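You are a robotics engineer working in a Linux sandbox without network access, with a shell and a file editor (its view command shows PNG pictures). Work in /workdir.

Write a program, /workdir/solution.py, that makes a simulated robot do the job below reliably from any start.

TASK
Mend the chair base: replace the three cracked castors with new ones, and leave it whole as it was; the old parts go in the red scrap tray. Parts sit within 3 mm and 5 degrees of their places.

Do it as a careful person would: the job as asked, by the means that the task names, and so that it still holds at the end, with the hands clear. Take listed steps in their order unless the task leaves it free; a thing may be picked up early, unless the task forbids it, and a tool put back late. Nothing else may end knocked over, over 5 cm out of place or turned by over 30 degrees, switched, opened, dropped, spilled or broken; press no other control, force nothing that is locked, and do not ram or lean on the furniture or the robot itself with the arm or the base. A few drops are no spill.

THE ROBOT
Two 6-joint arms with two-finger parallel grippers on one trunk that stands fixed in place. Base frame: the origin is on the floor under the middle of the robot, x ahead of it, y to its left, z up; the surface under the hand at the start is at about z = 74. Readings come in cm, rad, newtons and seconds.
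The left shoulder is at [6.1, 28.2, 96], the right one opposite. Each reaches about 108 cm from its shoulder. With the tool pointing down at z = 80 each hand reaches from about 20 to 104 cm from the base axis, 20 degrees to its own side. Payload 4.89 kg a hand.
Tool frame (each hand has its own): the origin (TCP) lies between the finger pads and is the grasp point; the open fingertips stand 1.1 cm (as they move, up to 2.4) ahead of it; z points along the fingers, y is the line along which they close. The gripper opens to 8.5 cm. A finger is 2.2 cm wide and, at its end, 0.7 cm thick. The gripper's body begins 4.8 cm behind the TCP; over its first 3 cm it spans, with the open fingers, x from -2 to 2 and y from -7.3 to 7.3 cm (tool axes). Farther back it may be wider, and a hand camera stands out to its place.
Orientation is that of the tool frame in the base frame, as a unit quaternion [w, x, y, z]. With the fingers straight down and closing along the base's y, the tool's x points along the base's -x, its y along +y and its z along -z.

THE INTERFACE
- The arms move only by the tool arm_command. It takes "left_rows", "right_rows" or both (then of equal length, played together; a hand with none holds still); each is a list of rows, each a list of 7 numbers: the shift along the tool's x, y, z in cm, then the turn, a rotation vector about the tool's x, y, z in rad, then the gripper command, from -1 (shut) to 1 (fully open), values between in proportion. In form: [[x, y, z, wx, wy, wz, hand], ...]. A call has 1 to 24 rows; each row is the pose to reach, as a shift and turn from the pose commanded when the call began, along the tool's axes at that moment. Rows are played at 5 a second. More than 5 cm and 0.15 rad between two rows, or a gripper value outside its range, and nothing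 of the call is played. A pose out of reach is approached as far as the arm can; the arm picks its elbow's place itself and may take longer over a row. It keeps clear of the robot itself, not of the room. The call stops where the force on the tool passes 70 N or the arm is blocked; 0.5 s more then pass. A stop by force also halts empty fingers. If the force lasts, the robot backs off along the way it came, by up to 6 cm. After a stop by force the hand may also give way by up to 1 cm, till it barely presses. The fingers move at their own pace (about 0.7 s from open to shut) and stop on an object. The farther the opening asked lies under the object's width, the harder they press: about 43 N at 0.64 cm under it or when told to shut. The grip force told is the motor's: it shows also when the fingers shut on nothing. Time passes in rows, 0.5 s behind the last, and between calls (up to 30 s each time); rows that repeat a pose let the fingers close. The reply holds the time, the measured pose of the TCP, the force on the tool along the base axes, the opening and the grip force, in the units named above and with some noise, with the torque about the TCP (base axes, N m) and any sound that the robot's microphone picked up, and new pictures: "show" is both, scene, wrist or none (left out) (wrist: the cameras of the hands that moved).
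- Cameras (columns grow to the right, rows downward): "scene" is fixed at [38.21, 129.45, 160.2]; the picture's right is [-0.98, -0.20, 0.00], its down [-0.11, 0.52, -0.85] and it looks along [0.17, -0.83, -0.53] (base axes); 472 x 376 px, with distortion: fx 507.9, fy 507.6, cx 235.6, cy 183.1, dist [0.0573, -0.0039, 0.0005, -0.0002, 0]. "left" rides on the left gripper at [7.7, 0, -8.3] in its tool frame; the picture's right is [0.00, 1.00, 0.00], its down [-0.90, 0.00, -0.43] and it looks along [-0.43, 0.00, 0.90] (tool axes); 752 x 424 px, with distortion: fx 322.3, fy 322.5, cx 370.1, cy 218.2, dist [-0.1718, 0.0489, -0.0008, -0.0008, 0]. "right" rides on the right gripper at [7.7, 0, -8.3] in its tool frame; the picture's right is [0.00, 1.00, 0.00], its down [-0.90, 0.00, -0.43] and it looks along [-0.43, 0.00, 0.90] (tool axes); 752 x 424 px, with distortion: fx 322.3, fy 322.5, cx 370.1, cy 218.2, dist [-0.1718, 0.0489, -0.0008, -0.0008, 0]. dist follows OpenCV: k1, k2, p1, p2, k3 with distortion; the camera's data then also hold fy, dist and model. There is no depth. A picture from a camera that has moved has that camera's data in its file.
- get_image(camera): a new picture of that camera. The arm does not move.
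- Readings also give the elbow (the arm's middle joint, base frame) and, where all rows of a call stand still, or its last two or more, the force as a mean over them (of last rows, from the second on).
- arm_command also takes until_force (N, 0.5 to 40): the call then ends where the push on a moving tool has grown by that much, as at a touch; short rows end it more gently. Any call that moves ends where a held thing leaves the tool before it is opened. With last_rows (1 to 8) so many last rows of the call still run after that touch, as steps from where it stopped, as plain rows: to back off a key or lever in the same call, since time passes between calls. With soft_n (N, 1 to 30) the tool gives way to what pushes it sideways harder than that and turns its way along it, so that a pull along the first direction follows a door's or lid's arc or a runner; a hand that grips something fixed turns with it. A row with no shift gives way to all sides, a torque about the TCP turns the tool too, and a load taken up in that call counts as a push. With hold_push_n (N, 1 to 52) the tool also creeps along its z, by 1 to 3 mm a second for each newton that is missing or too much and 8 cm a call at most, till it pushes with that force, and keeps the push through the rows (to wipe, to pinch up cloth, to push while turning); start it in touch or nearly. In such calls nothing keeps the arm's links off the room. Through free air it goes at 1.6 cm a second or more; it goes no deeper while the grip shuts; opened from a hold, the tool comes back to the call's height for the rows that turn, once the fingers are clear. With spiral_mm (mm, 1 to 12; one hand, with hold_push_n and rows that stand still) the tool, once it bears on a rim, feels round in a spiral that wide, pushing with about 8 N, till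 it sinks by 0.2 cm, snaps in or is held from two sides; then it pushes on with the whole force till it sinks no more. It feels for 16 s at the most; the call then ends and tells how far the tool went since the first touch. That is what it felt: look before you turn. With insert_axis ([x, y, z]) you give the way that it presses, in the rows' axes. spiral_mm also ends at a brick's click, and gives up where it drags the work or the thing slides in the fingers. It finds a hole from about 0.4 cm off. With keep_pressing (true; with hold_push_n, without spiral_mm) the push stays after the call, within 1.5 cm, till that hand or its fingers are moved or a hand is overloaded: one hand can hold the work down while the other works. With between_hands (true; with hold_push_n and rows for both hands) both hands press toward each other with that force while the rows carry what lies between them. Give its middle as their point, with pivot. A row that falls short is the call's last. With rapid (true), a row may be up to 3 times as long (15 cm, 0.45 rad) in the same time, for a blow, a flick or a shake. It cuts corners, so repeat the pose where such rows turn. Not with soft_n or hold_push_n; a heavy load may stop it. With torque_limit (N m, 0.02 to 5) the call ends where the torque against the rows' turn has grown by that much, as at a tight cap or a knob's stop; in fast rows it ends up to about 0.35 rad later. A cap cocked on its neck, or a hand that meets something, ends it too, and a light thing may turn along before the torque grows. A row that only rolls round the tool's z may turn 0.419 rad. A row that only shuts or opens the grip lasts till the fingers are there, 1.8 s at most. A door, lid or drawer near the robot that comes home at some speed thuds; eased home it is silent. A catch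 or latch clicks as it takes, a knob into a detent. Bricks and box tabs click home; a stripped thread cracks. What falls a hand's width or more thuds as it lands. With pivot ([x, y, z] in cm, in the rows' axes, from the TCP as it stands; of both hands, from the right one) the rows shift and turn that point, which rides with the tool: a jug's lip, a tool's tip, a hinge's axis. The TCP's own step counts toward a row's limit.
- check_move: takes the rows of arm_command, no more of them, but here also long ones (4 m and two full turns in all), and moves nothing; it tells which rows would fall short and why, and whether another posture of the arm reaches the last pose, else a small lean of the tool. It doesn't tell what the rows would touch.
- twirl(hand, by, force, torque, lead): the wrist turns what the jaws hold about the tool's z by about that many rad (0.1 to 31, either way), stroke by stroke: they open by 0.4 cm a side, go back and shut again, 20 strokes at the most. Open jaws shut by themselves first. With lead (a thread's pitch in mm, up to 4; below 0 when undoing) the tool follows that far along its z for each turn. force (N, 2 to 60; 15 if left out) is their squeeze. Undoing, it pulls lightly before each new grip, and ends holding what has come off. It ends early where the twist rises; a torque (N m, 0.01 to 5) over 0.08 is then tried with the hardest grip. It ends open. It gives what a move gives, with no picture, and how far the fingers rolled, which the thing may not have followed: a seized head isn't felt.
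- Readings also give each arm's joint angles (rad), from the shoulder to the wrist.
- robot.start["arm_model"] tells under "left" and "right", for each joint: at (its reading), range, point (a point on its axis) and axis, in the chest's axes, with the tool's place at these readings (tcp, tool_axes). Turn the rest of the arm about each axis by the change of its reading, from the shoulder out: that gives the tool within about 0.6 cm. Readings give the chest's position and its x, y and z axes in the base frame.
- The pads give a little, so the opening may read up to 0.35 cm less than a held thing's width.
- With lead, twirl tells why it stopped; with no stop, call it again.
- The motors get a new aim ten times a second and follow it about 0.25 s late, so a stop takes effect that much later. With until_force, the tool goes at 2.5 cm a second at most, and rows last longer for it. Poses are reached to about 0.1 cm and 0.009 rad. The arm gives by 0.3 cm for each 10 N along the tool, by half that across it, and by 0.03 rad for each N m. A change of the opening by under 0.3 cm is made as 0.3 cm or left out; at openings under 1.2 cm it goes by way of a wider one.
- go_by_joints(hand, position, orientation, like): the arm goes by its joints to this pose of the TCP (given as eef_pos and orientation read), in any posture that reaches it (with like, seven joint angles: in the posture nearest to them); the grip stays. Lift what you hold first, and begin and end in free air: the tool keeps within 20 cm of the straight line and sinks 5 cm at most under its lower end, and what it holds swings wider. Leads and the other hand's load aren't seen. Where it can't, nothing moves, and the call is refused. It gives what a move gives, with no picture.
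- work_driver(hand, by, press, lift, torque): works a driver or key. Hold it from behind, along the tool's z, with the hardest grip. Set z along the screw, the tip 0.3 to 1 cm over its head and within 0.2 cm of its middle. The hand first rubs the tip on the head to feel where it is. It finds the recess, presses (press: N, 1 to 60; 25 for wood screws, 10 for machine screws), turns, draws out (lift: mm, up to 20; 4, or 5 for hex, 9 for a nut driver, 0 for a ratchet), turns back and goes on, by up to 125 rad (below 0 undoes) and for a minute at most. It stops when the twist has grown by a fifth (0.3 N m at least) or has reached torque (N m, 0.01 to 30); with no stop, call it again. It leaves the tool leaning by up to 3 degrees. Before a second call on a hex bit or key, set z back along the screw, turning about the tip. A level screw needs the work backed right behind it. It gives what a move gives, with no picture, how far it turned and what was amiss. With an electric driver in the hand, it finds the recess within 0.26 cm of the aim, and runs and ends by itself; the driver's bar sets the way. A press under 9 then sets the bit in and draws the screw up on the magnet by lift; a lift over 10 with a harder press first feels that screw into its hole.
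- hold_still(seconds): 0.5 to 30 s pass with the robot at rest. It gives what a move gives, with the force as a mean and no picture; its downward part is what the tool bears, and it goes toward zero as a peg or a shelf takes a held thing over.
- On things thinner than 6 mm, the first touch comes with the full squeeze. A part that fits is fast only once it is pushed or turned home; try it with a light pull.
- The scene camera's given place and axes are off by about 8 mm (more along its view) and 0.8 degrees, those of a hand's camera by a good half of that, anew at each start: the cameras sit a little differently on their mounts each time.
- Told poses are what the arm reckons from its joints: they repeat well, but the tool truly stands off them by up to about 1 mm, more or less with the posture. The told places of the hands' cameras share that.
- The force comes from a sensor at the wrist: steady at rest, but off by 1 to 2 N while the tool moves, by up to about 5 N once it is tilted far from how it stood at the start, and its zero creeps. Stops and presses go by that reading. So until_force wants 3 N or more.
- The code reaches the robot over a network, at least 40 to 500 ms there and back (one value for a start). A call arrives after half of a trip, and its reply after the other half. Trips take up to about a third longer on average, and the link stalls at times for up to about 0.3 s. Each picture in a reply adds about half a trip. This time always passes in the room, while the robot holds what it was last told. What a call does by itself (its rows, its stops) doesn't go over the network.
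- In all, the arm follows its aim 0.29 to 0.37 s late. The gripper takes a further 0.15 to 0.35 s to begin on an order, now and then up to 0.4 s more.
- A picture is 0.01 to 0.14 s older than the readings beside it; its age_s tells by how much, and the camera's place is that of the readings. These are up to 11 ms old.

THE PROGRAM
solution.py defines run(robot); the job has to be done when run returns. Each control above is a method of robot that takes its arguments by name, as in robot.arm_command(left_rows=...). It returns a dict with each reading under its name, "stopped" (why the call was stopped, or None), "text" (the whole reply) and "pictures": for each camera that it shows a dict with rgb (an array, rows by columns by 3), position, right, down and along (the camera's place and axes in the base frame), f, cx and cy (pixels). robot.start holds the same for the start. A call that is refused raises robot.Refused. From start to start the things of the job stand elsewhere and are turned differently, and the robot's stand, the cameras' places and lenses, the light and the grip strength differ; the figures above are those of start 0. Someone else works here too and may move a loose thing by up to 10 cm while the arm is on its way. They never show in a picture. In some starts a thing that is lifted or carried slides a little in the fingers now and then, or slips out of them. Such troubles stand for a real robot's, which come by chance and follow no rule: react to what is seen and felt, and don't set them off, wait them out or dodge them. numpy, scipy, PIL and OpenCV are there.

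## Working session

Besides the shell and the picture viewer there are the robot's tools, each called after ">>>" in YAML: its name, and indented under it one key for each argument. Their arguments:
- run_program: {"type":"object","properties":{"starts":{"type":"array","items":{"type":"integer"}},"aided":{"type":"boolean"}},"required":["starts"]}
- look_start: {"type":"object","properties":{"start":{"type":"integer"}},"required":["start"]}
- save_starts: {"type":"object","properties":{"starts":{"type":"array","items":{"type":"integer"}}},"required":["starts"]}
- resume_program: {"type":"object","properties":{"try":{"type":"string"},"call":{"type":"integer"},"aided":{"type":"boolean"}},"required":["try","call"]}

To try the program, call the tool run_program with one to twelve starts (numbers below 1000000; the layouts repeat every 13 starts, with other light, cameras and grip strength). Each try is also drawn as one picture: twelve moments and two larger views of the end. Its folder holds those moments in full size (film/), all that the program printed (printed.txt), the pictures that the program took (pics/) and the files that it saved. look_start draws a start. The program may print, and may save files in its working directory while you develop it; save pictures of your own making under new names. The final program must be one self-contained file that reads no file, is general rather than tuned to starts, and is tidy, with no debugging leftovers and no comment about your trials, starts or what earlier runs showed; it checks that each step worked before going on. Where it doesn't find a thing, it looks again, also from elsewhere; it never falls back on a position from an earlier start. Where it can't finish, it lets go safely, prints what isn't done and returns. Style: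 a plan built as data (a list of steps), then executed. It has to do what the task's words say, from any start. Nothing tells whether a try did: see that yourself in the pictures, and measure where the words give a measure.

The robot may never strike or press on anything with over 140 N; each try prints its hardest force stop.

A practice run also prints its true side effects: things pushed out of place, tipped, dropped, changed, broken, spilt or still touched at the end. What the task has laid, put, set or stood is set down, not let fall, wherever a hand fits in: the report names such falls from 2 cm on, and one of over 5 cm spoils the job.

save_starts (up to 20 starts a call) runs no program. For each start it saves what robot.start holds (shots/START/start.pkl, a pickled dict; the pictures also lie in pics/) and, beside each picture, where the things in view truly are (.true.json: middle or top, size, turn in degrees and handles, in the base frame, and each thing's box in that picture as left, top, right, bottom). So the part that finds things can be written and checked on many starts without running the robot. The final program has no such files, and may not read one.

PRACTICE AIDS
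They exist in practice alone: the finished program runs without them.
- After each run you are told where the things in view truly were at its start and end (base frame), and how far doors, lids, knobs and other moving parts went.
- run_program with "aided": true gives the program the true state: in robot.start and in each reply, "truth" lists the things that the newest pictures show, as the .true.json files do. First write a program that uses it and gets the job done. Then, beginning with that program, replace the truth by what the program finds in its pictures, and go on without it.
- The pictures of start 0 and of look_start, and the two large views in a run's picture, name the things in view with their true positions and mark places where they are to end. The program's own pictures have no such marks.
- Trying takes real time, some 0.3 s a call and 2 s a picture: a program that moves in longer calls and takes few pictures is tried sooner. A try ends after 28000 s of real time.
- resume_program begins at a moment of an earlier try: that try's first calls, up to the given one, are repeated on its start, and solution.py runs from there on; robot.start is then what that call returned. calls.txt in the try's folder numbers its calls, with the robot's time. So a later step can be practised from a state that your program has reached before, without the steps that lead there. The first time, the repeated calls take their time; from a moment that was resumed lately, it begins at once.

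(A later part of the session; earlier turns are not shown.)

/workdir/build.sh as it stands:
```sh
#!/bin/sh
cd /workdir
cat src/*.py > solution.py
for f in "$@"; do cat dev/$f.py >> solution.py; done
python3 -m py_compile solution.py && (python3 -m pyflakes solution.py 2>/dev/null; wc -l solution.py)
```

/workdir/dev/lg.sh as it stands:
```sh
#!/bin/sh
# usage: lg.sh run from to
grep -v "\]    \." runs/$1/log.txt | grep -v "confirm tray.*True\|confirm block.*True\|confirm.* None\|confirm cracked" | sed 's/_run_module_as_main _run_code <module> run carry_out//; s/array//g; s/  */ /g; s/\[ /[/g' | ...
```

>>> run_program:
  starts: [83,85,92]
  aided: true

```text
start 83: the program ran to its end; ended at 841 s after 330 calls; force stops 0; side effects: none; picture: runs/030_start83/film.png
truly, at the start (base frame, cm): blue castor middle [58.7, 41.0, 76.3], turned -33.0 degrees; blue castor middle [45.2, 58.4, 76.3], turned -23.0 degrees; blue castor middle [85.1, -3.9, 84.3], turned -90.0 degrees; blue castor middle [85.1, 23.9, 84.3], turned -90.0 degrees; blue castor middle [57.1, 51.7, 76.3], turned -11.0 degrees; cracked castor middle [42.4, 10.0, 84.3], turned -90.0 degrees; cracked castor middle [58.7, -12.4, 84.3], turned -90.0 degrees; cracked castor middle [58.7, 32.4, 84.3], turned -90.0 degrees; scrap tray top [52.0, -28.5, 74.4], turned -90.0 degrees; castor block middle [45.8, 40.0, 75.4], turned -90.0 degrees; red scrap tray middle [52.0, -28.5, 76.7], turned -90.0 degrees; chair base leaflet middle [92.0, 49.0, 87.3], turned -91.0 degrees
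truly, at the end (base frame, cm): blue castor middle [58.7, -12.4, 84.3], turned -90.0 degrees; blue castor middle [58.7, 32.5, 84.3], turned -90.0 degrees; blue castor middle [85.1, -3.9, 84.3], turned -90.0 degrees; blue castor middle [85.1, 23.9, 84.3], turned -90.0 degrees; blue castor middle [42.4, 10.0, 84.3], turned -91.0 degrees; cracked castor middle [59.4, -33.1, 76.0], turned 30.0 degrees; cracked castor middle [49.7, -25.5, 76.0], turned 0.0 degrees; cracked castor middle [45.4, -31.8, 76.0], turned -30.0 degrees; scrap tray top [52.0, -28.5, 74.4], turned -90.0 degrees
The chair base is mended. (1)

start 85: the program ran to its end; ended at 830 s after 323 calls; force stops 0; side effects: none; picture: runs/030_start85/film.png
truly, at the start (base frame, cm): blue castor middle [51.9, 50.4, 76.3], turned -13.0 degrees; blue castor middle [58.8, 5.2, 76.3], turned 54.0 degrees; blue castor middle [95.1, -13.9, 84.3], turned -90.0 degrees; blue castor middle [95.1, 13.9, 84.3], turned -90.0 degrees; blue castor middle [76.2, 14.6, 76.3], turned -176.0 degrees; cracked castor middle [52.4, 0.0, 84.3], turned -90.0 degrees; cracked castor middle [68.7, -22.4, 84.3], turned -90.0 degrees; cracked castor middle [68.7, 22.4, 84.3], turned -90.0 degrees; scrap tray top [62.0, -38.5, 74.4], turned -90.0 degrees; red scrap tray middle [62.0, -38.5, 76.7], turned -90.0 degrees; castor block middle [58.8, 23.9, 75.4], turned -100.0 degrees
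truly, at the end (base frame, cm): blue castor middle [68.7, -22.5, 84.3], turned -90.0 degrees; blue castor middle [68.7, 22.5, 84.3], turned -89.0 degrees; blue castor middle [95.1, -13.9, 84.3], turned -90.0 degrees; blue castor middle [95.1, 13.9, 84.3], turned -90.0 degrees; blue castor middle [52.4, 0.0, 84.3], turned -90.0 degrees; cracked castor middle [68.7, -35.1, 76.0], turned 151.0 degrees; cracked castor middle [64.5, -41.7, 76.0], turned -179.0 degrees; cracked castor middle [55.3, -35.1, 76.0], turned -149.0 degrees; scrap tray top [62.0, -38.5, 74.4], turned -90.0 degrees
The chair base is mended. (1)

start 92: the program ran to its end; ended at 807 s after 339 calls; force stops 0; side effects: none; picture: runs/030_start92/film.png
truly, at the start (base frame, cm): blue castor middle [53.3, 32.1, 76.3], turned -26.0 degrees; blue castor middle [43.9, 27.7, 78.1], turned 97.0 degrees; blue castor middle [85.1, -13.9, 84.3], turned -90.0 degrees; blue castor middle [85.1, 13.9, 84.3], turned -90.0 degrees; blue castor middle [72.6, 18.4, 76.3], turned -144.0 degrees; cracked castor middle [42.4, 0.0, 84.3], turned -90.0 degrees; cracked castor middle [58.7, -22.4, 84.3], turned -90.0 degrees; cracked castor middle [58.7, 22.4, 84.3], turned -90.0 degrees; scrap tray top [57.8, -32.3, 74.4], turned -56.0 degrees; red scrap tray middle [57.8, -32.3, 76.7], turned -56.0 degrees; castor block middle [42.4, 32.3, 75.4], turned -96.0 degrees; chair base leaflet middle [92.9, 39.0, 87.3], turned -90.0 degrees
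truly, at the end (base frame, cm): blue castor middle [42.4, 0.0, 84.3], turned -91.0 degrees; blue castor middle [58.7, -22.5, 84.3], turned -90.0 degrees; blue castor middle [85.1, -13.9, 84.3], turned -90.0 degrees; blue castor middle [85.1, 13.9, 84.3], turned -90.0 degrees; blue castor middle [58.7, 22.5, 84.3], turned -90.0 degrees; cracked castor middle [63.5, -29.1, 76.0], turned -176.0 degrees; cracked castor middle [58.8, -35.9, 76.0], turned -146.0 degrees; cracked castor middle [50.7, -33.3, 76.0], turned -116.0 degrees; scrap tray top [57.8, -32.3, 74.4], turned -56.0 degrees
scrap the cracked castor of leg 2: the castor did not come out (1)
scrap the cracked castor of leg 4: the castor did not come to rest where it should (2)
The chair base is mended. (3)
```

```bash
cd /workdir && dev/lg.sh 030_start83 0 400 150 | grep "FOUND\|UPDATE\|grasp\|FEEL\|heading\|confirm new"; f() { awk -v a=$2 -v b=$3 '{n=substr($1,3)+0; if (n>=a && n<=b) print}' runs/$1/log.txt | sed 's/  */ /g; s/_run_module_as_main _run_code <module> run carry_out//' | cut -c1-150; echo; }; grep SETBACK runs/030_start92/log.txt | cut -c1-80; f 030_start92 28 46 | grep -v "confirm"
```

```text
[c24 p12 62s] heading 0 new 0.4 ref 0.0
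[c24 p12 64s] heading 1 cracked 0.5 ref 0.0
[c24 p12 65s] heading 2 cracked -0.5 ref 0.0
[c24 p12 66s] heading 3 cracked -0.2 ref 0.0
[c24 p12 67s] heading 4 new 0.1 ref 0.0
[c24 p12 76s] FOUND new [55.62 51.85 76.34] True err [0.03 0.07 0.04] tilt 90.0/90
[c24 p12 81s] FOUND new [57.43 41.66 76.34] True err [0.09 0. 0.04] tilt 90.0/90
[c24 p12 84s] FOUND new [43.83 58.8 76.34] True err [0.08 -0.01 0.04] tilt 90.0/90
[c24 p12 88s] UPDATE missing ['block'] [('new', ([55.62, 51.85, 76.34])), ('new', ([57.43, 41.66, 76.34])), ('new', ([43.83, 58.8 , 76.34]))] ['new', 
[c47 p21 142s] confirm new [55.64 51.83 76.34] True [0.01 -0.02 0. 0. 0. 0. ] err [0.04 0.05 0.04] tilt 90.0/90
[c47 p21 142s] confirm new [57.44 41.67 76.34] True [0.01 0.01 0. 0. 0. 0. ] err [0.1 0.01 0.04] tilt 90.0/90
[c47 p21 143s] confirm new [43.84 58.79 76.34] True [0.01 -0.01 0. 0. 0. 0. ] err [0.1 -0.02 0.04] tilt 90.0/90
[c47 p21 143s] UPDATE missing ['block'] [('new', ([55.64, 51.83, 76.34])), ('new', ([57.44, 41.67, 76.34])), ('new', ([43.84, 58.79, 76.34]))] ['new',
[c68 p31 180s] confirm new [55.64 51.85 76.34] True [0. 0.02 0. 0. 0. 0. ] err [0.05 0.07 0.04] tilt 90.0/90
[c68 p31 181s] confirm new [57.45 41.68 76.34] True [0. 0.01 0. 0. 0. 0. ] err [0.11 0.02 0.04] tilt 90.0/90
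[c68 p31 181s] confirm new [43.84 58.8 76.34] True [-0.01 0. 0. 0. 0. 0. ] err [0.09 -0.02 0.04] tilt 90.0/90
[c68 p31 183s] UPDATE missing ['block'] [('new', ([55.64, 51.85, 76.34])), ('new', ([57.45, 41.68, 76.34])), ('new', ([43.84, 58.8 , 76.34]))] ['new',
[c148 p38 403s] confirm new [57.4 41.67 76.34] True [-0.05 -0.01 0. 0. 0. 0. ] err [0.06 0.01 0.04] tilt 90.0/90
[c156 p39 450s] grasp new w 4.92 change [-0.01 0.04 -0.03 0.62 0.01 -0.54] err [-0.07 -0.05 0.08] tilt 0.9/1
[c174 p39 485s] FEEL short 0.12 off [-0.07 -0.07]
[c203 p40 552s] confirm new [55.55 51.81 76.34] True [-0.09 -0.04 0. 0. 0. 0. ] err [-0.04 0.02 0.04] tilt 90.0/90
[c212 p41 598s] grasp new w 5.0 change [-0.09 0.02 0.03 0.4 0.23 -0.56] err [0. -0.06 -0. ] tilt 0.8/1
[c229 p41 627s] FEEL short 0.2 off [0.01 -0.14]
[c262 p42 692s] confirm new [43.76 58.8 76.34] True [-0.08 0. 0. 0. 0. 0. ] err [0.02 -0.02 0.04] tilt 90.0/90
[c271 p43 726s] grasp new w 4.92 change [0.11 0.05 0.01 0.46 -1.47 -0.65] err [-0. -0.06 -0.02] tilt 1.4/2
[c286 p43 754s] FEEL short 0.42 off [0.03 -0.1 ]
[c329 p53 833s] heading 0 new 0.1 ref 0.1
[c329 p53 834s] heading 1 new 0.4 ref 0.1
[c329 p53 834s] heading 2 new -1.3 ref 0.1
[c329 p53 835s] heading 3 new -0.0 ref 0.1
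[c329 p53 835s] heading 4 new -0.0 ref 0.1
[c329 p53 836s] UPDATE missing ['block'] [('cracked', ([45.97, -30.7 , 76.89])), ('cracked', ([58.46, -31.27, 76.89])), ('cracked', ([49.72, -24.14, 7
[c37 p12 130s] SETBACK the castor did not come out < _run_module_as_main _run_co
[c115 p21 335s] SETBACK the castor did not come to rest where it should < _run_m
[c28 p12 114s] . r 4 [57.79 22.46 86.17] F [-2.4 0.7 -6.9] w 4.73 
[c29 p12 116s] . r 4 [57.79 22.46 86.17] F [ -4.7 -0.2 -12.9] w 4.73 
[c30 p12 117s] . r 4 [57.8 22.46 86.17] F [ -4.1 0.8 -18.4] w 4.73 
[c31 p12 119s] . r 4 [57.86 22.5 87.48] F [ 0.4 -0.1 2.9] w 4.73 pop 
[c32 p12 121s] . r 4 [57.84 22.47 88.66] F [ 3.4 1.5 -2.2] w 4.73 
[c33 p12 123s] . r 4 [57.81 22.47 88.8 ] F [ 4.3 1. -1.5] w 4.73 
[c34 p12 125s] . r 4 [57.85 22.63 88.88] F [ 1.9 -3.6 -0.1] w 4.73 
[c35 p12 126s] . r 4 [57.82 22.4 88.91] F [ 3.3 6.4 -1.5] w 4.73 
[c36 p12 128s] . r 4 [57.82 22.5 88.88] F [1.7 0.4 0. ] w 4.73 
[c36 p12 128s] WALL True 0
[c37 p12 130s] . r 14 [57.79 22.49 88.18] F [ 0.7 0.1 -0.1] w 4.73 stopped in row 7 (right hand): the force on the tool changed by as much as was aske
[c37 p12 130s] SETBACK the castor did not come out <  attempt scrap fetch pick_up pull_out
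[c37 p12 130s] PRINT scrap the cracked castor of leg 2: the castor did not come out
[c37 p12 130s] == recover
[c38 p12 131s] . r 2 [57.74 22.44 88.18] F [0.2 0. 0.8] w 6.19 
[c39 p12 132s] . r 8 [54.77 22.55 94.49] F [-0.3 -0.3 0.6] w 6.19 
[c40 p12 135s] . r 15 [49.65 11.23 93.9 ] F [0. 0.5 0.6] w 6.19 
[c42 p13 138s] . r 15 [62.39 16.53 97.59] F [ 0.3 -0.3 -0.7] w 6.19 
[c44 p14 141s] . r 13 [55.9 18.83 98.1 ] F [ 0.3 -0.1 -0.2] w 6.19 
[c46 p15 146s] . r 24 [68.13 6.45 89.78] F [-0.5 0.6 -1.3] w 6.19 
```

```bash
cd /workdir && ./build.sh; md5sum solution.py; awk 'length > 120' solution.py; grep -c "development\|pickle\|truth" solution.py; cp solution.py dev/solution_final.py
```

```text
1736 solution.py
c1adf3e3d90e8caad878b5d6c52e8f91  solution.py
0
```

>>> run_program:
  starts: [93,94,95,96,97,98,99,100,101,102,103,104]

```text
start 93: the program ran to its end; ended at 958 s after 397 calls; force stops 0; side effects: none; picture: runs/031_start93/film.png
truly, at the start (base frame, cm): blue castor middle [42.6, 4.3, 76.3], turned -14.0 degrees; blue castor middle [70.4, 9.5, 76.3], turned 29.0 degrees; blue castor middle [85.1, -18.8, 84.3], turned -90.0 degrees; blue castor middle [85.1, 8.9, 84.3], turned -90.0 degrees; blue castor middle [52.2, 2.8, 76.3], turned 59.0 degrees; cracked castor middle [42.4, -5.0, 84.3], turned -90.0 degrees; cracked castor middle [58.7, -27.4, 84.3], turned -90.0 degrees; cracked castor middle [58.7, 17.5, 84.3], turned -90.0 degrees; scrap tray top [64.0, -36.5, 74.4], turned -145.0 degrees; red scrap tray middle [64.0, -36.5, 76.7], turned -145.0 degrees; castor block middle [45.8, 25.0, 75.4], turned -90.0 degrees; chair base leaflet middle [92.9, 34.0, 87.3], turned -90.0 degrees
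truly, at the end (base frame, cm): blue castor middle [58.7, -27.4, 84.3], turned -90.0 degrees; blue castor middle [42.4, -5.0, 84.3], turned -89.0 degrees; blue castor middle [85.1, -18.8, 84.3], turned -90.0 degrees; blue castor middle [85.1, 8.9, 84.3], turned -90.0 degrees; blue castor middle [58.7, 17.5, 84.3], turned -90.0 degrees; cracked castor middle [71.2, -40.2, 76.7], turned 172.0 degrees; cracked castor middle [63.4, -29.3, 76.0], turned -175.0 degrees; cracked castor middle [65.3, -43.8, 76.0], turned -25.0 degrees; scrap tray top [64.0, -36.5, 74.4], turned -145.0 degrees
scrap the cracked castor of leg 3: the castor slipped out of the fingers
stand a new castor in leg 2: the fingers did not close on the wheels
stand a new castor in leg 2: the castor slipped out of the fingers
The chair base is mended.

start 94: the program ran to its end; ended at 697 s after 292 calls; force stops 0; side effects: none; picture: runs/031_start94/film.png
truly, at the start (base frame, cm): blue castor middle [59.7, 38.8, 76.3], turned -179.0 degrees; blue castor middle [76.5, 23.5, 76.3], turned 158.0 degrees; blue castor middle [90.1, -23.9, 84.3], turned -90.0 degrees; blue castor middle [90.1, 3.9, 84.3], turned -90.0 degrees; blue castor middle [50.6, -0.4, 76.3], turned 170.0 degrees; cracked castor middle [47.4, -10.0, 84.3], turned -90.0 degrees; cracked castor middle [63.7, -32.4, 84.3], turned -90.0 degrees; cracked castor middle [63.7, 12.4, 84.3], turned -90.0 degrees; scrap tray top [57.0, -48.5, 74.4], turned -90.0 degrees; castor block middle [50.8, 20.0, 75.4], turned -90.0 degrees; red scrap tray middle [57.0, -48.5, 76.7], turned -90.0 degrees
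truly, at the end (base frame, cm): blue castor middle [63.7, -32.4, 84.3], turned -90.0 degrees; blue castor middle [47.4, -10.0, 84.3], turned -90.0 degrees; blue castor middle [90.1, -23.9, 84.3], turned -90.0 degrees; blue castor middle [90.1, 3.9, 84.3], turned -90.0 degrees; blue castor middle [63.7, 12.4, 84.3], turned -90.0 degrees; cracked castor middle [63.8, -44.8, 76.0], turned 150.0 degrees; cracked castor middle [59.5, -52.0, 76.0], turned -180.0 degrees; cracked castor middle [50.3, -45.2, 76.0], turned -150.0 degrees; scrap tray top [57.0, -48.5, 74.4], turned -90.0 degrees
The chair base is mended.

start 95: the program ran to its end; ended at 867 s after 378 calls; force stops 0; side effects: none; picture: runs/031_start95/film.png
truly, at the start (base frame, cm): blue castor middle [66.8, 44.5, 76.3], turned -34.0 degrees; blue castor middle [60.8, 26.0, 76.3], turned 31.0 degrees; blue castor middle [80.1, -3.9, 84.3], turned -90.0 degrees; blue castor middle [80.1, 23.9, 84.3], turned -90.0 degrees; blue castor middle [52.0, 45.8, 76.3], turned 35.0 degrees; cracked castor middle [37.4, 10.0, 84.3], turned -90.0 degrees; cracked castor middle [53.7, -12.4, 84.3], turned -90.0 degrees; cracked castor middle [53.7, 32.4, 84.3], turned -90.0 degrees; scrap tray top [47.0, -28.5, 74.4], turned -90.0 degrees; castor block middle [40.8, 40.0, 75.4], turned -90.0 degrees; red scrap tray middle [47.0, -28.5, 76.7], turned -90.0 degrees
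truly, at the end (base frame, cm): blue castor middle [53.7, -12.5, 84.3], turned -91.0 degrees; blue castor middle [53.7, 32.4, 84.3], turned -91.0 degrees; blue castor middle [80.1, -3.9, 84.3], turned -90.0 degrees; blue castor middle [80.1, 23.9, 84.3], turned -90.0 degrees; blue castor middle [37.4, 10.0, 84.3], turned -91.0 degrees; cracked castor middle [53.5, -25.4, 76.0], turned 150.0 degrees; cracked castor middle [44.8, -24.9, 76.0], turned 0.0 degrees; cracked castor middle [40.3, -32.0, 76.0], turned -30.0 degrees; scrap tray top [47.0, -28.5, 74.4], turned -90.0 degrees
The chair base is mended.

start 96: the program ran to its end; ended at 728 s after 299 calls; force stops 0; side effects: none; picture: runs/031_start96/film.png
truly, at the start (base frame, cm): blue castor middle [58.7, 41.0, 76.3], turned -33.0 degrees; blue castor middle [45.2, 58.4, 76.3], turned -23.0 degrees; blue castor middle [85.1, -3.9, 84.3], turned -90.0 degrees; blue castor middle [85.1, 23.9, 84.3], turned -90.0 degrees; blue castor middle [57.1, 51.7, 76.3], turned -11.0 degrees; cracked castor middle [42.4, 10.0, 84.3], turned -90.0 degrees; cracked castor middle [58.7, -12.4, 84.3], turned -90.0 degrees; cracked castor middle [58.7, 32.4, 84.3], turned -90.0 degrees; scrap tray top [52.0, -28.5, 74.4], turned -90.0 degrees; castor block middle [45.8, 40.0, 75.4], turned -90.0 degrees; red scrap tray middle [52.0, -28.5, 76.7], turned -90.0 degrees
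truly, at the end (base frame, cm): blue castor middle [58.7, -12.5, 84.3], turned -91.0 degrees; blue castor middle [58.7, 32.4, 84.3], turned -90.0 degrees; blue castor middle [85.1, -3.9, 84.3], turned -90.0 degrees; blue castor middle [85.1, 23.9, 84.3], turned -90.0 degrees; blue castor middle [42.4, 10.0, 84.3], turned -90.0 degrees; cracked castor middle [58.6, -25.5, 76.0], turned 150.0 degrees; cracked castor middle [49.7, -24.8, 76.0], turned 0.0 degrees; cracked castor middle [45.3, -31.8, 76.0], turned -30.0 degrees; scrap tray top [52.0, -28.5, 74.4], turned -90.0 degrees
The chair base is mended.

start 97: the program ran to its end; ended at 1204 s after 439 calls; force stops 0; side effects: none; picture: runs/031_start97/film.png
truly, at the start (base frame, cm): blue castor middle [66.6, 23.5, 76.3], turned -18.0 degrees; blue castor middle [40.2, 18.6, 76.3], turned -14.0 degrees; blue castor middle [85.1, -3.9, 84.3], turned -90.0 degrees; blue castor middle [85.1, 23.9, 84.3], turned -90.0 degrees; blue castor middle [39.9, 32.2, 76.3], turned -89.0 degrees; cracked castor middle [42.4, 10.0, 84.3], turned -90.0 degrees; cracked castor middle [58.7, -12.4, 84.3], turned -90.0 degrees; cracked castor middle [58.7, 32.4, 84.3], turned -90.0 degrees; scrap tray top [52.0, -28.5, 74.4], turned -90.0 degrees; castor block middle [45.8, 40.0, 75.4], turned -90.0 degrees; chair base leaflet middle [92.4, 49.2, 87.3], turned -91.0 degrees; red scrap tray middle [52.0, -28.5, 76.7], turned -90.0 degrees
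truly, at the end (base frame, cm): blue castor middle [58.7, 32.4, 84.3], turned -90.0 degrees; blue castor middle [58.7, -12.4, 84.3], turned -88.0 degrees; blue castor middle [85.1, -3.9, 84.3], turned -90.0 degrees; blue castor middle [85.1, 23.9, 84.3], turned -90.0 degrees; blue castor middle [42.4, 10.0, 84.3], turned -90.0 degrees; cracked castor middle [60.3, -32.0, 77.3], turned -179.0 degrees; cracked castor middle [55.7, -26.1, 76.0], turned 0.0 degrees; cracked castor middle [45.2, -32.1, 76.0], turned -30.0 degrees; scrap tray top [52.0, -28.5, 74.4], turned -90.0 degrees
scrap the cracked castor of leg 3: the castor slipped out of the fingers
scrap the cracked castor of leg 3: the castor did not come to rest where it should
scrap the cracked castor of leg 3: the castor slipped out of the fingers
stand a new castor in leg 2: the castor slipped out of the fingers
The chair base is mended.

start 98: the program ran to its end; ended at 953 s after 361 calls; force stops 0; side effects: none; picture: runs/031_start98/film.png
truly, at the start (base frame, cm): blue castor middle [51.9, 50.4, 76.3], turned -13.0 degrees; blue castor middle [58.8, 5.2, 76.3], turned 54.0 degrees; blue castor middle [95.1, -13.9, 84.3], turned -90.0 degrees; blue castor middle [95.1, 13.9, 84.3], turned -90.0 degrees; blue castor middle [76.2, 14.6, 76.3], turned -176.0 degrees; cracked castor middle [52.4, 0.0, 84.3], turned -90.0 degrees; cracked castor middle [68.7, -22.4, 84.3], turned -90.0 degrees; cracked castor middle [68.7, 22.4, 84.3], turned -90.0 degrees; scrap tray top [62.0, -38.5, 74.4], turned -90.0 degrees; castor block middle [58.8, 23.9, 75.4], turned -100.0 degrees; red scrap tray middle [62.0, -38.5, 76.7], turned -90.0 degrees; chair base leaflet middle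 [101.6, 39.4, 87.3], turned -88.0 degrees
truly, at the end (base frame, cm): blue castor middle [68.7, -22.5, 84.3], turned -91.0 degrees; blue castor middle [68.7, 22.4, 84.3], turned -90.0 degrees; blue castor middle [95.1, -13.9, 84.3], turned -90.0 degrees; blue castor middle [95.1, 13.9, 84.3], turned -90.0 degrees; blue castor middle [52.4, 0.0, 84.3], turned -90.0 degrees; cracked castor middle [68.5, -35.2, 76.0], turned 150.0 degrees; cracked castor middle [61.0, -41.9, 76.0], turned -180.0 degrees; cracked castor middle [55.5, -35.4, 76.0], turned -150.0 degrees; scrap tray top [62.0, -38.5, 74.4], turned -90.0 degrees
scrap the cracked castor of leg 3: the castor did not come out
stand a new castor in leg 4: the castor slipped out of the fingers
The chair base is mended.

start 99: the program ran to its end; ended at 715 s after 307 calls; force stops 0; side effects: none; picture: runs/031_start99/film.png
truly, at the start (base frame, cm): blue castor middle [75.5, 17.3, 76.3], turned 168.0 degrees; blue castor middle [74.2, 32.4, 76.3], turned -68.0 degrees; blue castor middle [90.1, -13.9, 84.3], turned -90.0 degrees; blue castor middle [90.1, 13.9, 84.3], turned -90.0 degrees; blue castor middle [47.9, 9.1, 76.3], turned -123.0 degrees; cracked castor middle [47.4, 0.0, 84.3], turned -90.0 degrees; cracked castor middle [63.7, -22.4, 84.3], turned -90.0 degrees; cracked castor middle [63.7, 22.4, 84.3], turned -90.0 degrees; scrap tray top [72.9, -30.6, 74.4], turned -34.0 degrees; castor block middle [50.8, 30.0, 75.4], turned -90.0 degrees; red scrap tray middle [72.9, -30.6, 76.7], turned -34.0 degrees
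truly, at the end (base frame, cm): blue castor middle [63.7, 22.5, 84.3], turned -90.0 degrees; blue castor middle [63.7, -22.4, 84.3], turned -90.0 degrees; blue castor middle [90.1, -13.9, 84.3], turned -90.0 degrees; blue castor middle [90.1, 13.9, 84.3], turned -90.0 degrees; blue castor middle [47.4, 0.0, 84.3], turned -90.0 degrees; cracked castor middle [73.9, -23.2, 76.0], turned -154.0 degrees; cracked castor middle [77.4, -30.7, 76.0], turned -125.0 degrees; cracked castor middle [66.2, -34.1, 76.0], turned -95.0 degrees; scrap tray top [72.9, -30.6, 74.4], turned -34.0 degrees
scrap the cracked castor of leg 4: the castor did not come out
The chair base is mended.

start 100: the program ran to its end; ended at 698 s after 298 calls; force stops 0; side effects: none; picture: runs/031_start100/film.png
truly, at the start (base frame, cm): blue castor middle [44.7, 45.1, 76.3], turned 153.0 degrees; blue castor middle [51.8, 30.1, 76.3], turned 42.0 degrees; blue castor middle [80.1, -18.9, 84.3], turned -90.0 degrees; blue castor middle [80.1, 8.9, 84.3], turned -90.0 degrees; blue castor middle [43.5, 5.9, 76.3], turned -180.0 degrees; cracked castor middle [37.4, -5.0, 84.3], turned -90.0 degrees; cracked castor middle [53.7, -27.4, 84.3], turned -90.0 degrees; cracked castor middle [53.7, 17.4, 84.3], turned -90.0 degrees; scrap tray top [47.0, -43.5, 74.4], turned -90.0 degrees; castor block middle [40.8, 25.0, 75.4], turned -90.0 degrees; chair base leaflet middle [80.0, 34.8, 87.3], turned -91.0 degrees; red scrap tray middle [47.0, -43.5, 76.7], turned -90.0 degrees
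truly, at the end (base frame, cm): blue castor middle [37.4, -5.0, 84.3], turned -90.0 degrees; blue castor middle [53.7, -27.5, 84.3], turned -91.0 degrees; blue castor middle [80.1, -18.9, 84.3], turned -90.0 degrees; blue castor middle [80.1, 8.9, 84.3], turned -90.0 degrees; blue castor middle [53.7, 17.5, 84.3], turned -90.0 degrees; cracked castor middle [53.6, -46.8, 76.0], turned 30.0 degrees; cracked castor middle [44.7, -47.2, 76.0], turned 180.0 degrees; cracked castor middle [40.3, -40.3, 76.0], turned -150.0 degrees; scrap tray top [47.0, -43.5, 74.4], turned -90.0 degrees
stand a new castor in leg 3: the castor no longer lies as it did
The chair base is mended.

start 101: the program ran to its end; ended at 752 s after 322 calls; force stops 0; side effects: none; picture: runs/031_start101/film.png
truly, at the start (base frame, cm): blue castor middle [86.5, 32.2, 76.3], turned -71.0 degrees; blue castor middle [62.5, 44.2, 76.3], turned 57.0 degrees; blue castor middle [95.1, -8.9, 84.3], turned -90.0 degrees; blue castor middle [95.1, 18.9, 84.3], turned -90.0 degrees; blue castor middle [77.1, 21.0, 76.3], turned 22.0 degrees; cracked castor middle [52.4, 5.0, 84.3], turned -90.0 degrees; cracked castor middle [68.7, -17.4, 84.3], turned -90.0 degrees; cracked castor middle [68.7, 27.4, 84.3], turned -90.0 degrees; scrap tray top [62.0, -33.5, 74.4], turned -90.0 degrees; castor block middle [55.4, 36.4, 75.4], turned -93.0 degrees; red scrap tray middle [62.0, -33.5, 76.7], turned -90.0 degrees; chair base leaflet middle [102.9, 44.0, 87.3], turned -90.0 degrees
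truly, at the end (base frame, cm): blue castor middle [68.7, -17.4, 84.3], turned -90.0 degrees; blue castor middle [68.7, 27.4, 84.3], turned -90.0 degrees; blue castor middle [95.1, -8.9, 84.3], turned -90.0 degrees; blue castor middle [95.1, 18.9, 84.3], turned -90.0 degrees; blue castor middle [52.4, 5.0, 84.3], turned -90.0 degrees; cracked castor middle [68.6, -30.4, 76.0], turned 150.0 degrees; cracked castor middle [58.5, -36.9, 76.0], turned -180.0 degrees; cracked castor middle [55.4, -30.7, 76.0], turned -30.0 degrees; scrap tray top [62.0, -33.5, 74.4], turned -90.0 degrees
The chair base is mended.

start 102: the program ran to its end; ended at 741 s after 314 calls; force stops 0; side effects: none; picture: runs/031_start102/film.png
truly, at the start (base frame, cm): blue castor middle [47.2, 55.1, 76.3], turned -158.0 degrees; blue castor middle [65.9, 18.1, 76.3], turned -22.0 degrees; blue castor middle [85.1, -8.9, 84.3], turned -90.0 degrees; blue castor middle [85.1, 18.9, 84.3], turned -90.0 degrees; blue castor middle [57.5, 36.7, 76.3], turned -144.0 degrees; cracked castor middle [42.4, 5.0, 84.3], turned -90.0 degrees; cracked castor middle [58.7, -17.4, 84.3], turned -90.0 degrees; cracked castor middle [58.7, 27.4, 84.3], turned -90.0 degrees; scrap tray top [64.5, -22.2, 74.4], turned 136.0 degrees; castor block middle [45.8, 35.0, 75.4], turned -90.0 degrees; red scrap tray middle [64.5, -22.2, 76.7], turned 136.0 degrees
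truly, at the end (base frame, cm): blue castor middle [42.4, 5.0, 84.3], turned -90.0 degrees; blue castor middle [58.7, 27.4, 84.3], turned -90.0 degrees; blue castor middle [85.1, -8.9, 84.3], turned -90.0 degrees; blue castor middle [85.1, 18.9, 84.3], turned -90.0 degrees; blue castor middle [58.7, -17.4, 84.3], turned -89.0 degrees; cracked castor middle [66.8, -15.2, 76.0], turned -164.0 degrees; cracked castor middle [68.5, -23.0, 76.0], turned -134.0 degrees; cracked castor middle [61.8, -29.1, 76.0], turned -104.0 degrees; scrap tray top [64.6, -22.3, 74.4], turned 136.0 degrees
The chair base is mended.

start 103: the program ran to its end; ended at 868 s after 365 calls; force stops 0; side effects: none; picture: runs/031_start103/film.png
truly, at the start (base frame, cm): blue castor middle [58.5, 43.0, 76.3], turned 166.0 degrees; blue castor middle [51.8, 6.4, 76.3], turned 58.0 degrees; blue castor middle [85.1, -13.8, 84.3], turned -90.0 degrees; blue castor middle [85.1, 13.9, 84.3], turned -90.0 degrees; blue castor middle [57.2, 31.3, 76.3], turned 79.0 degrees; cracked castor middle [42.4, 0.0, 84.3], turned -90.0 degrees; cracked castor middle [58.7, -22.4, 84.3], turned -90.0 degrees; cracked castor middle [58.7, 22.5, 84.3], turned -90.0 degrees; scrap tray top [52.0, -38.5, 74.4], turned -90.0 degrees; red scrap tray middle [52.0, -38.5, 76.7], turned -90.0 degrees; castor block middle [45.8, 30.0, 75.4], turned -90.0 degrees
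truly, at the end (base frame, cm): blue castor middle [58.7, -22.4, 84.3], turned -90.0 degrees; blue castor middle [58.7, 22.5, 84.3], turned -89.0 degrees; blue castor middle [85.1, -13.8, 84.3], turned -90.0 degrees; blue castor middle [85.1, 13.9, 84.3], turned -90.0 degrees; blue castor middle [42.4, 0.0, 84.3], turned -90.0 degrees; cracked castor middle [58.7, -35.1, 76.0], turned 151.0 degrees; cracked castor middle [54.5, -41.6, 76.0], turned -180.0 degrees; cracked castor middle [45.3, -35.1, 76.0], turned -150.0 degrees; scrap tray top [52.0, -38.5, 74.4], turned -90.0 degrees
stand a new castor in leg 2: the fingers did not close on the wheels
stand a new castor in leg 2: the castor slipped out of the fingers
The chair base is mended.

start 104: the program ran to its end; ended at 824 s after 309 calls; force stops 0; side effects: none; picture: runs/031_start104/film.png
truly, at the start (base frame, cm): blue castor middle [69.1, 48.8, 76.3], turned -36.0 degrees; blue castor middle [49.5, 16.0, 76.3], turned 172.0 degrees; blue castor middle [90.1, -8.9, 84.3], turned -90.0 degrees; blue castor middle [90.1, 18.9, 84.3], turned -90.0 degrees; blue castor middle [52.3, -5.6, 76.3], turned -162.0 degrees; cracked castor middle [47.4, 5.0, 84.3], turned -90.0 degrees; cracked castor middle [63.7, -17.4, 84.3], turned -90.0 degrees; cracked castor middle [63.7, 27.4, 84.3], turned -90.0 degrees; scrap tray top [57.0, -33.5, 74.4], turned -90.0 degrees; castor block middle [50.8, 35.0, 75.4], turned -90.0 degrees; red scrap tray middle [57.0, -33.5, 76.7], turned -90.0 degrees
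truly, at the end (base frame, cm): blue castor middle [47.4, 5.0, 84.3], turned -90.0 degrees; blue castor middle [63.7, -17.5, 84.3], turned -90.0 degrees; blue castor middle [90.1, -8.9, 84.3], turned -90.0 degrees; blue castor middle [90.1, 18.9, 84.3], turned -90.0 degrees; blue castor middle [63.7, 27.4, 84.3], turned -90.0 degrees; cracked castor middle [63.7, -37.0, 76.0], turned 30.0 degrees; cracked castor middle [53.5, -37.1, 76.0], turned -180.0 degrees; cracked castor middle [50.3, -30.8, 76.0], turned -30.0 degrees; scrap tray top [57.0, -33.5, 74.4], turned -90.0 degrees
stand a new castor in leg 2: the castor no longer lies as it did
The chair base is mended.
```

```bash
cd /workdir && md5sum solution.py dev/solution_final.py && wc -l solution.py && ls runs/031_start93 runs/031_start97 && cat runs/031_start93/printed.txt && echo ------- && cat runs/031_start97/printed.txt
```

```text
c1adf3e3d90e8caad878b5d6c52e8f91  solution.py
c1adf3e3d90e8caad878b5d6c52e8f91  dev/solution_final.py
1736 solution.py
runs/031_start93:
calls.txt
film
film.png
pics
printed.txt
solution.py

runs/031_start97:
calls.txt
film
film.png
pics
printed.txt
solution.py
scrap the cracked castor of leg 3: the castor slipped out of the fingers
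stand a new castor in leg 2: the fingers did not close on the wheels
stand a new castor in leg 2: the castor slipped out of the fingers
The chair base is mended.
-------
scrap the cracked castor of leg 3: the castor slipped out of the fingers
scrap the cracked castor of leg 3: the castor did not come to rest where it should
scrap the cracked castor of leg 3: the castor slipped out of the fingers
stand a new castor in leg 2: the castor slipped out of the fingers
The chair base is mended.
```

View /workdir/runs/031_start93/film.png

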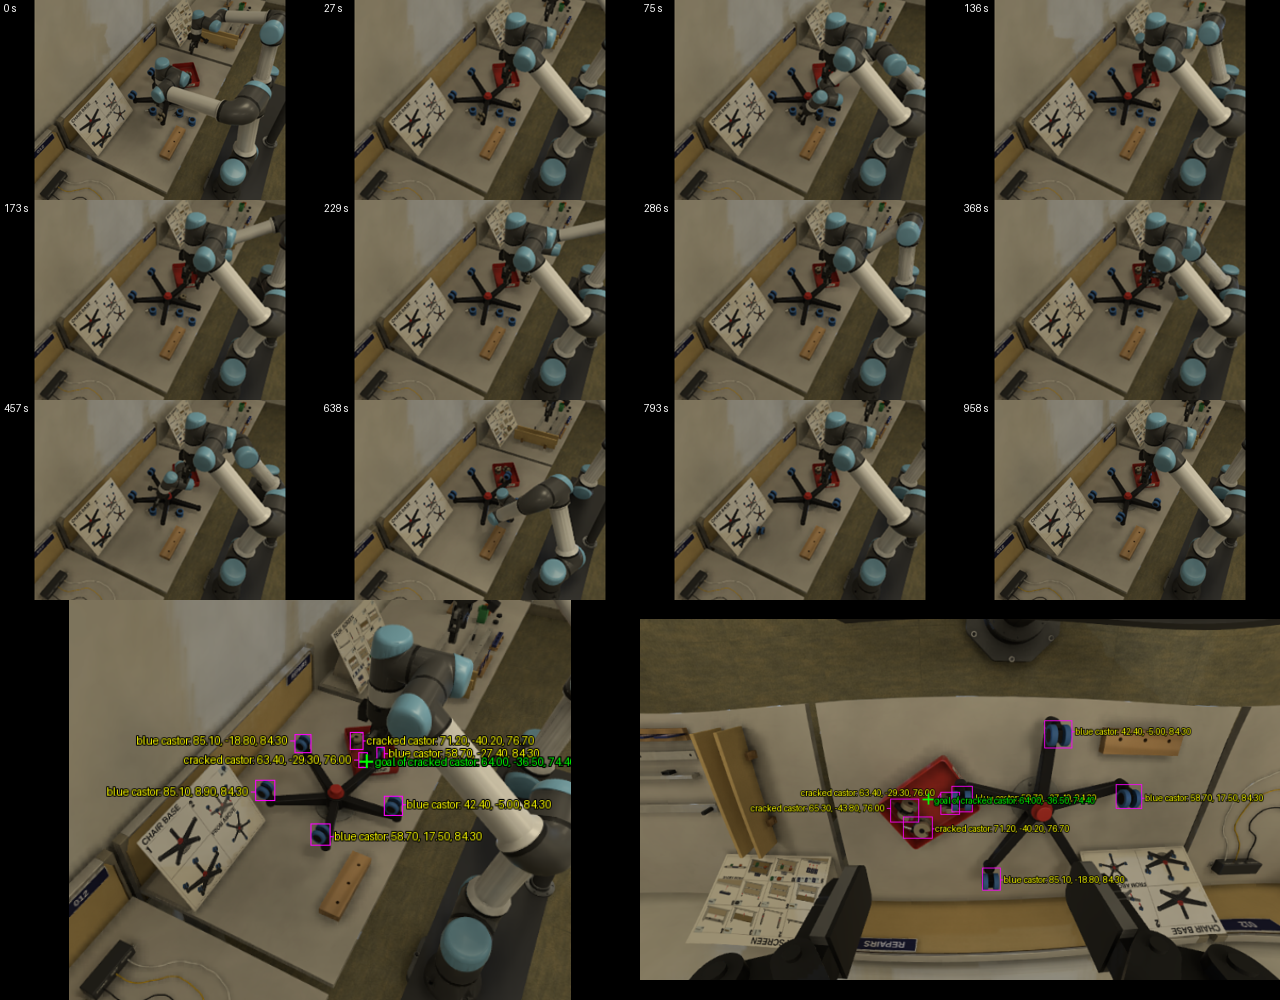

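View /workdir/runs/031_start97/film.png

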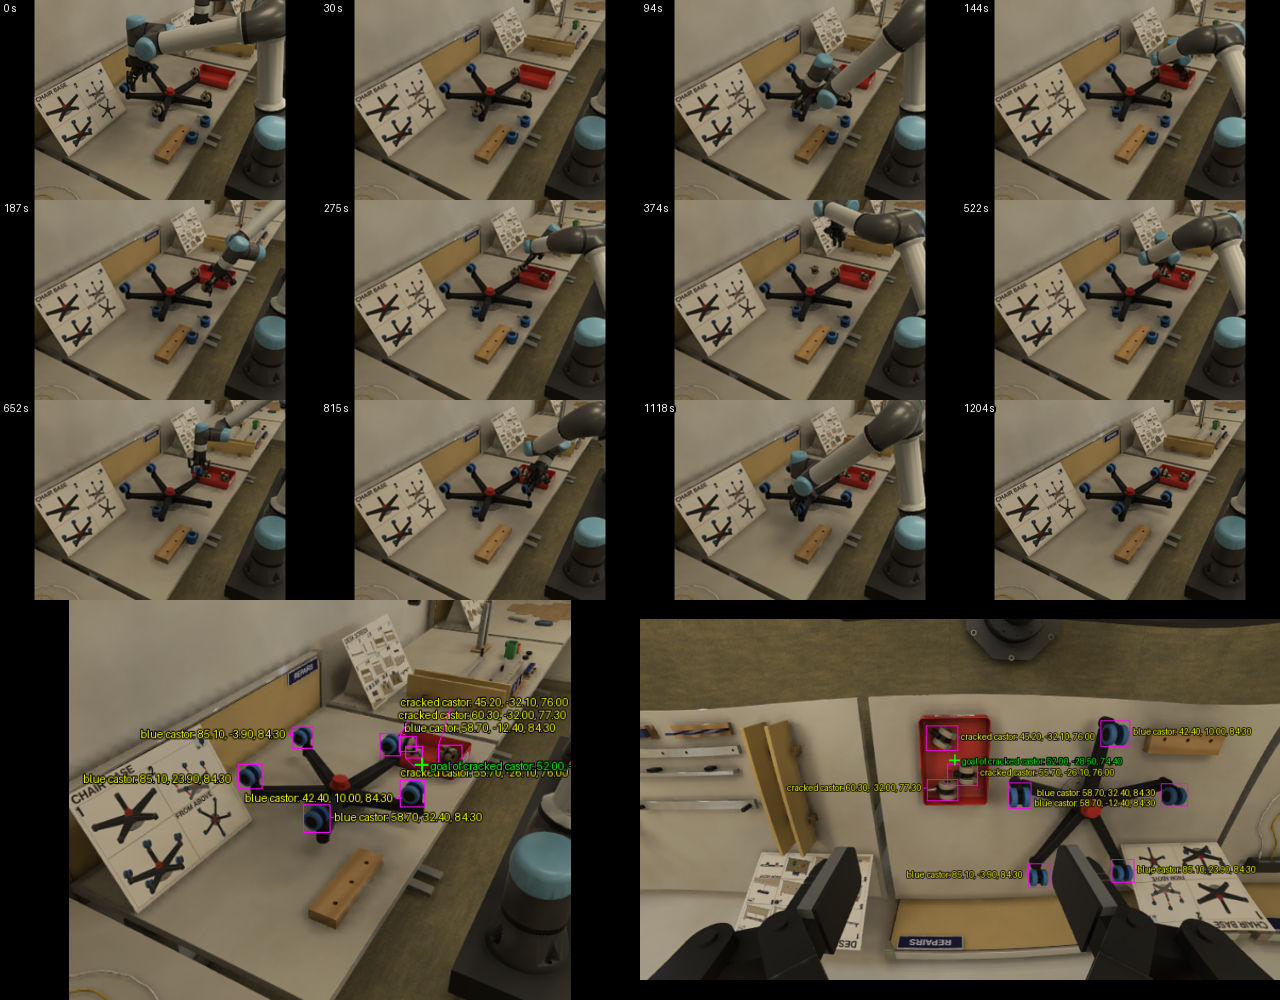

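```bash
cd /workdir && wc -l runs/031_start93/calls.txt runs/031_start97/calls.txt && head -5 runs/031_start93/calls.txt | cut -c1-400 && ls runs/031_start93/pics | wc -l && ls runs/031_start93/pics | head -20 && grep -n "^def \|^class \|    def " solution.py | sed -n 1,200p
```

```text
  397 runs/031_start93/calls.txt
  439 runs/031_start97/calls.txt
  836 total
1 0.1 s get_image
2 0.4 s get_image
3 4.5 s arm_command
4 6.1 s arm_command
5 6.2 s get_image
136
000_left.json
000_left.png
000_right.json
000_right.png
000_scene.json
000_scene.png
001_left.json
001_left.png
002_right.json
002_right.png
006_left.json
006_left.png
008_left.json
008_left.png
011_left.json
011_left.png
014_left.json
014_left.png
016_left.json
016_left.png
36:class Setback(Exception):
40:class HeldUp(Setback):
46:def shift(x=0.0, y=0.0, z=0.0):
52:def spin(x=0.0, y=0.0, z=0.0):
59:def nudged(pose, step):
66:def between(first, second):
72:def close(first, second, distance, degrees):
77:def placed(pose, points):
82:def heading(pose):
86:def wrapped(degrees):
90:def ramp(value, zero, one):
107:def outline(radius, low, high, edge):
116:def drum(radius, low, high, edge=0.0):
122:def corners(solid):
126:def castor_shape(colour, cap, edge):
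143:def base_shape():
162:def tray_shape():
170:def slab_shape(solid, colour, reach):
186:class Thing:
187:    def __init__(self, kind, pose):
192:    def place(self):
196:    def level(self):
201:def solids_of(things):
205:def box(low, high):
209:def placed_balls(pose, balls):
215:def clearance(balls, solids):
239:class Eye:
242:    def __init__(self, picture):
251:    def balanced(self, rgb):
256:def pinhole(points, lens=LENS):
260:class Shot:
263:    def __init__(self, picture, eye, tool, carried):
282:    def colour_shares(self):
302:    def camera(self):
305:    def of_hand(self, frame):
311:    def labels(self, things):
320:    def beside(self, things):
326:def silhouettes(parts, view, lens):
336:def fill(image, polygon, label):
340:def from_above(shots, layers, masks, height):
355:def disc_mean(image, radius):
361:def peaks(votes, least, apart, most):
374:class Matcher:
377:    def __init__(self, thing, shots, scene, most=4):
408:    def draw(self, patch, pose):
414:    def score(self, pose):
417:    def agreement(self, pose):
433:    def climb(self, pose, strides, halvings):
448:    def search(self, seeds, strides, keep=3):
453:    def stem_ways(self, pose):
459:def edge_matches(shot, scene, targets, span, stems=False):
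499:def fit_edges(shots, scene, leeway, spans, eyes=(), stems=False):
510:    def adopt(values):
519:    def misfit(values, matches, softness):
559:class Socket:
562:    def __init__(self, number, base):
567:    def mouth(self):
571:    def mended(self):
574:    def holds(self, kind):
577:    def seat(self, yaw):
582:class World:
585:    def __init__(self):
591:    def top(self):
595:    def scene(self):
600:    def missing(self):
605:    def in_socket(self, pose):
608:    def in_tray(self, castor):
614:    def scrapped(self, castor):
617:    def lying_about(self, kind):
620:    def on_bench(self, x, y, margin=0.0, side_margin=0.0):
624:    def obstacles(self, without=None):
635:    def votes(self, shots, colours, height, ignored):
639:    def find_base(self, shots):
652:    def calibrate(self, shots):
666:    def measure_heading(self, socket, shots):
670:    def read_sockets(self, shots):
687:    def map_bench(self, shots):
716:    def confirm(self, thing, shots):
731:    def find_prop(self, kind, shots):
744:    def find_castors(self, kind, shots):
760:    def find_wheels(self, castor, shots):
781:    def find_stem(self, castor, shots):
792:    def polish(self, castor, shots):
803:    def could_lie(self, castor):
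812:    def update(self, shots, trusted=()):
814:        def is_gone(thing):
839:def fingertip(opening):
844:def hand_balls(opening, grasp=None):
856:def hand_parts(opening, grasp=None):
869:def line(start, end, stride=1.0):
876:def raised(pose, height):
880:class Arm:
883:    def __init__(self, robot, hand):
896:    def reading(self, name):
900:    def pose(self):
906:    def width(self):
909:    def angles(self, tools):
916:    def posture(self, tools):
936:    def room(self, tools, balls, solids, top):
947:    def sweep(self, start, end, stride):
958:    def command(self, steps, **options):
969:    def follow(self, poses, **options):
980:    def go(self, *legs, **options):
990:    def settle(self, pose):
996:    def feel(self, step):
1001:    def nudge(self, rise=0.0, force=(0.0, 0.0)):
1005:    def grip(self, opening):
1009:    def shot(self):
1028:def across_wheels(side, tilt, azimuth):
1033:def by_one_wheel(side, tilt, azimuth):
1039:def by_faces(lean, flip, back):
1044:def shows_stem(grasp):
1063:def resting_poses(*costs):
1069:class Planner:
1072:    def __init__(self, world, arms):
1077:    def is_clear(self, arm, start, poses, balls, solids, gap=LEAST_GAP):
1082:    def turning_points(self, arm, pose, height, nearest, balls, solids, berth):
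1093:    def route(self, arm, start, end, balls, solids, loaded=False):
1108:    def way_out(self, arm, start, end, balls, solids, loaded=True):
1120:    def costs(self, arm, tools, solids):
1135:    def pairings(self, arm, castor, grasps, goals):
1157:    def moves(self, castors, grasps, goals):
1175:    def is_passable(self, move):
1184:    def hover(self, goal):
1188:    def socket_goals(self, socket):
1191:    def tray_goals(self):
1205:    def bench_spots(self, castor):
1215:    def bench_goals(self, castor):
1218:    def relay(self, castors, grasps, goals):
1250:def viewpoint(target, yaw, lean, distance):
1255:class Job:
1256:    def __init__(self, robot):
1267:    def way_to(self, arm, end):
1273:    def travel(self, arm, end):
1285:    def park(self, arm):
1297:    def back_off(self, arm):
1310:    def shots_from(self, arm, poses):
1321:    def tour(self, views, origin):
1327:    def look_again(self, place):
1338:    def survey(self):
1353:    def find_missing(self, kinds, tours=(SURVEY, WIDER_SURVEY)):
1361:    def measure_grasp(self, arm, shot):
1384:    def take_hold(self, arm, castor, grasp):
1401:    def pick_up(self, move):
1410:    def pull_out(self, arm, socket):
1422:    def fetch(self, castors, grasps, goals):
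1432:    def shift_closer(self, castors, grasps, goals):
1441:    def pick_up_fallen(self, goals):
1450:    def goal_in_reach(self, goals):
1460:    def carry(self, goals):
1471:    def aim(self, goals):
1480:    def set_down(self, goals):
1506:    def lay_aside(self):
1514:    def feel_in(self, arm, seated):
1529:    def is_walled_in(self, arm, direction):
1535:    def push_home(self, arm, limit, depth):
1547:    def holds_fast(self, arm, bias):
1560:    def scrap(self, socket=None):
1580:    def stand(self, socket):
1612:    def press(self, socket):
1644:    def press_with_fingertips(self, arm, tool):
1652:    def inspect(self):
1663:    def withdraw(self):
1672:    def recover(self):
1682:    def attempt(self, step):
1700:    def carry_out(self, plan):
1709:def mending_plan(world):
1725:def run(robot):
```

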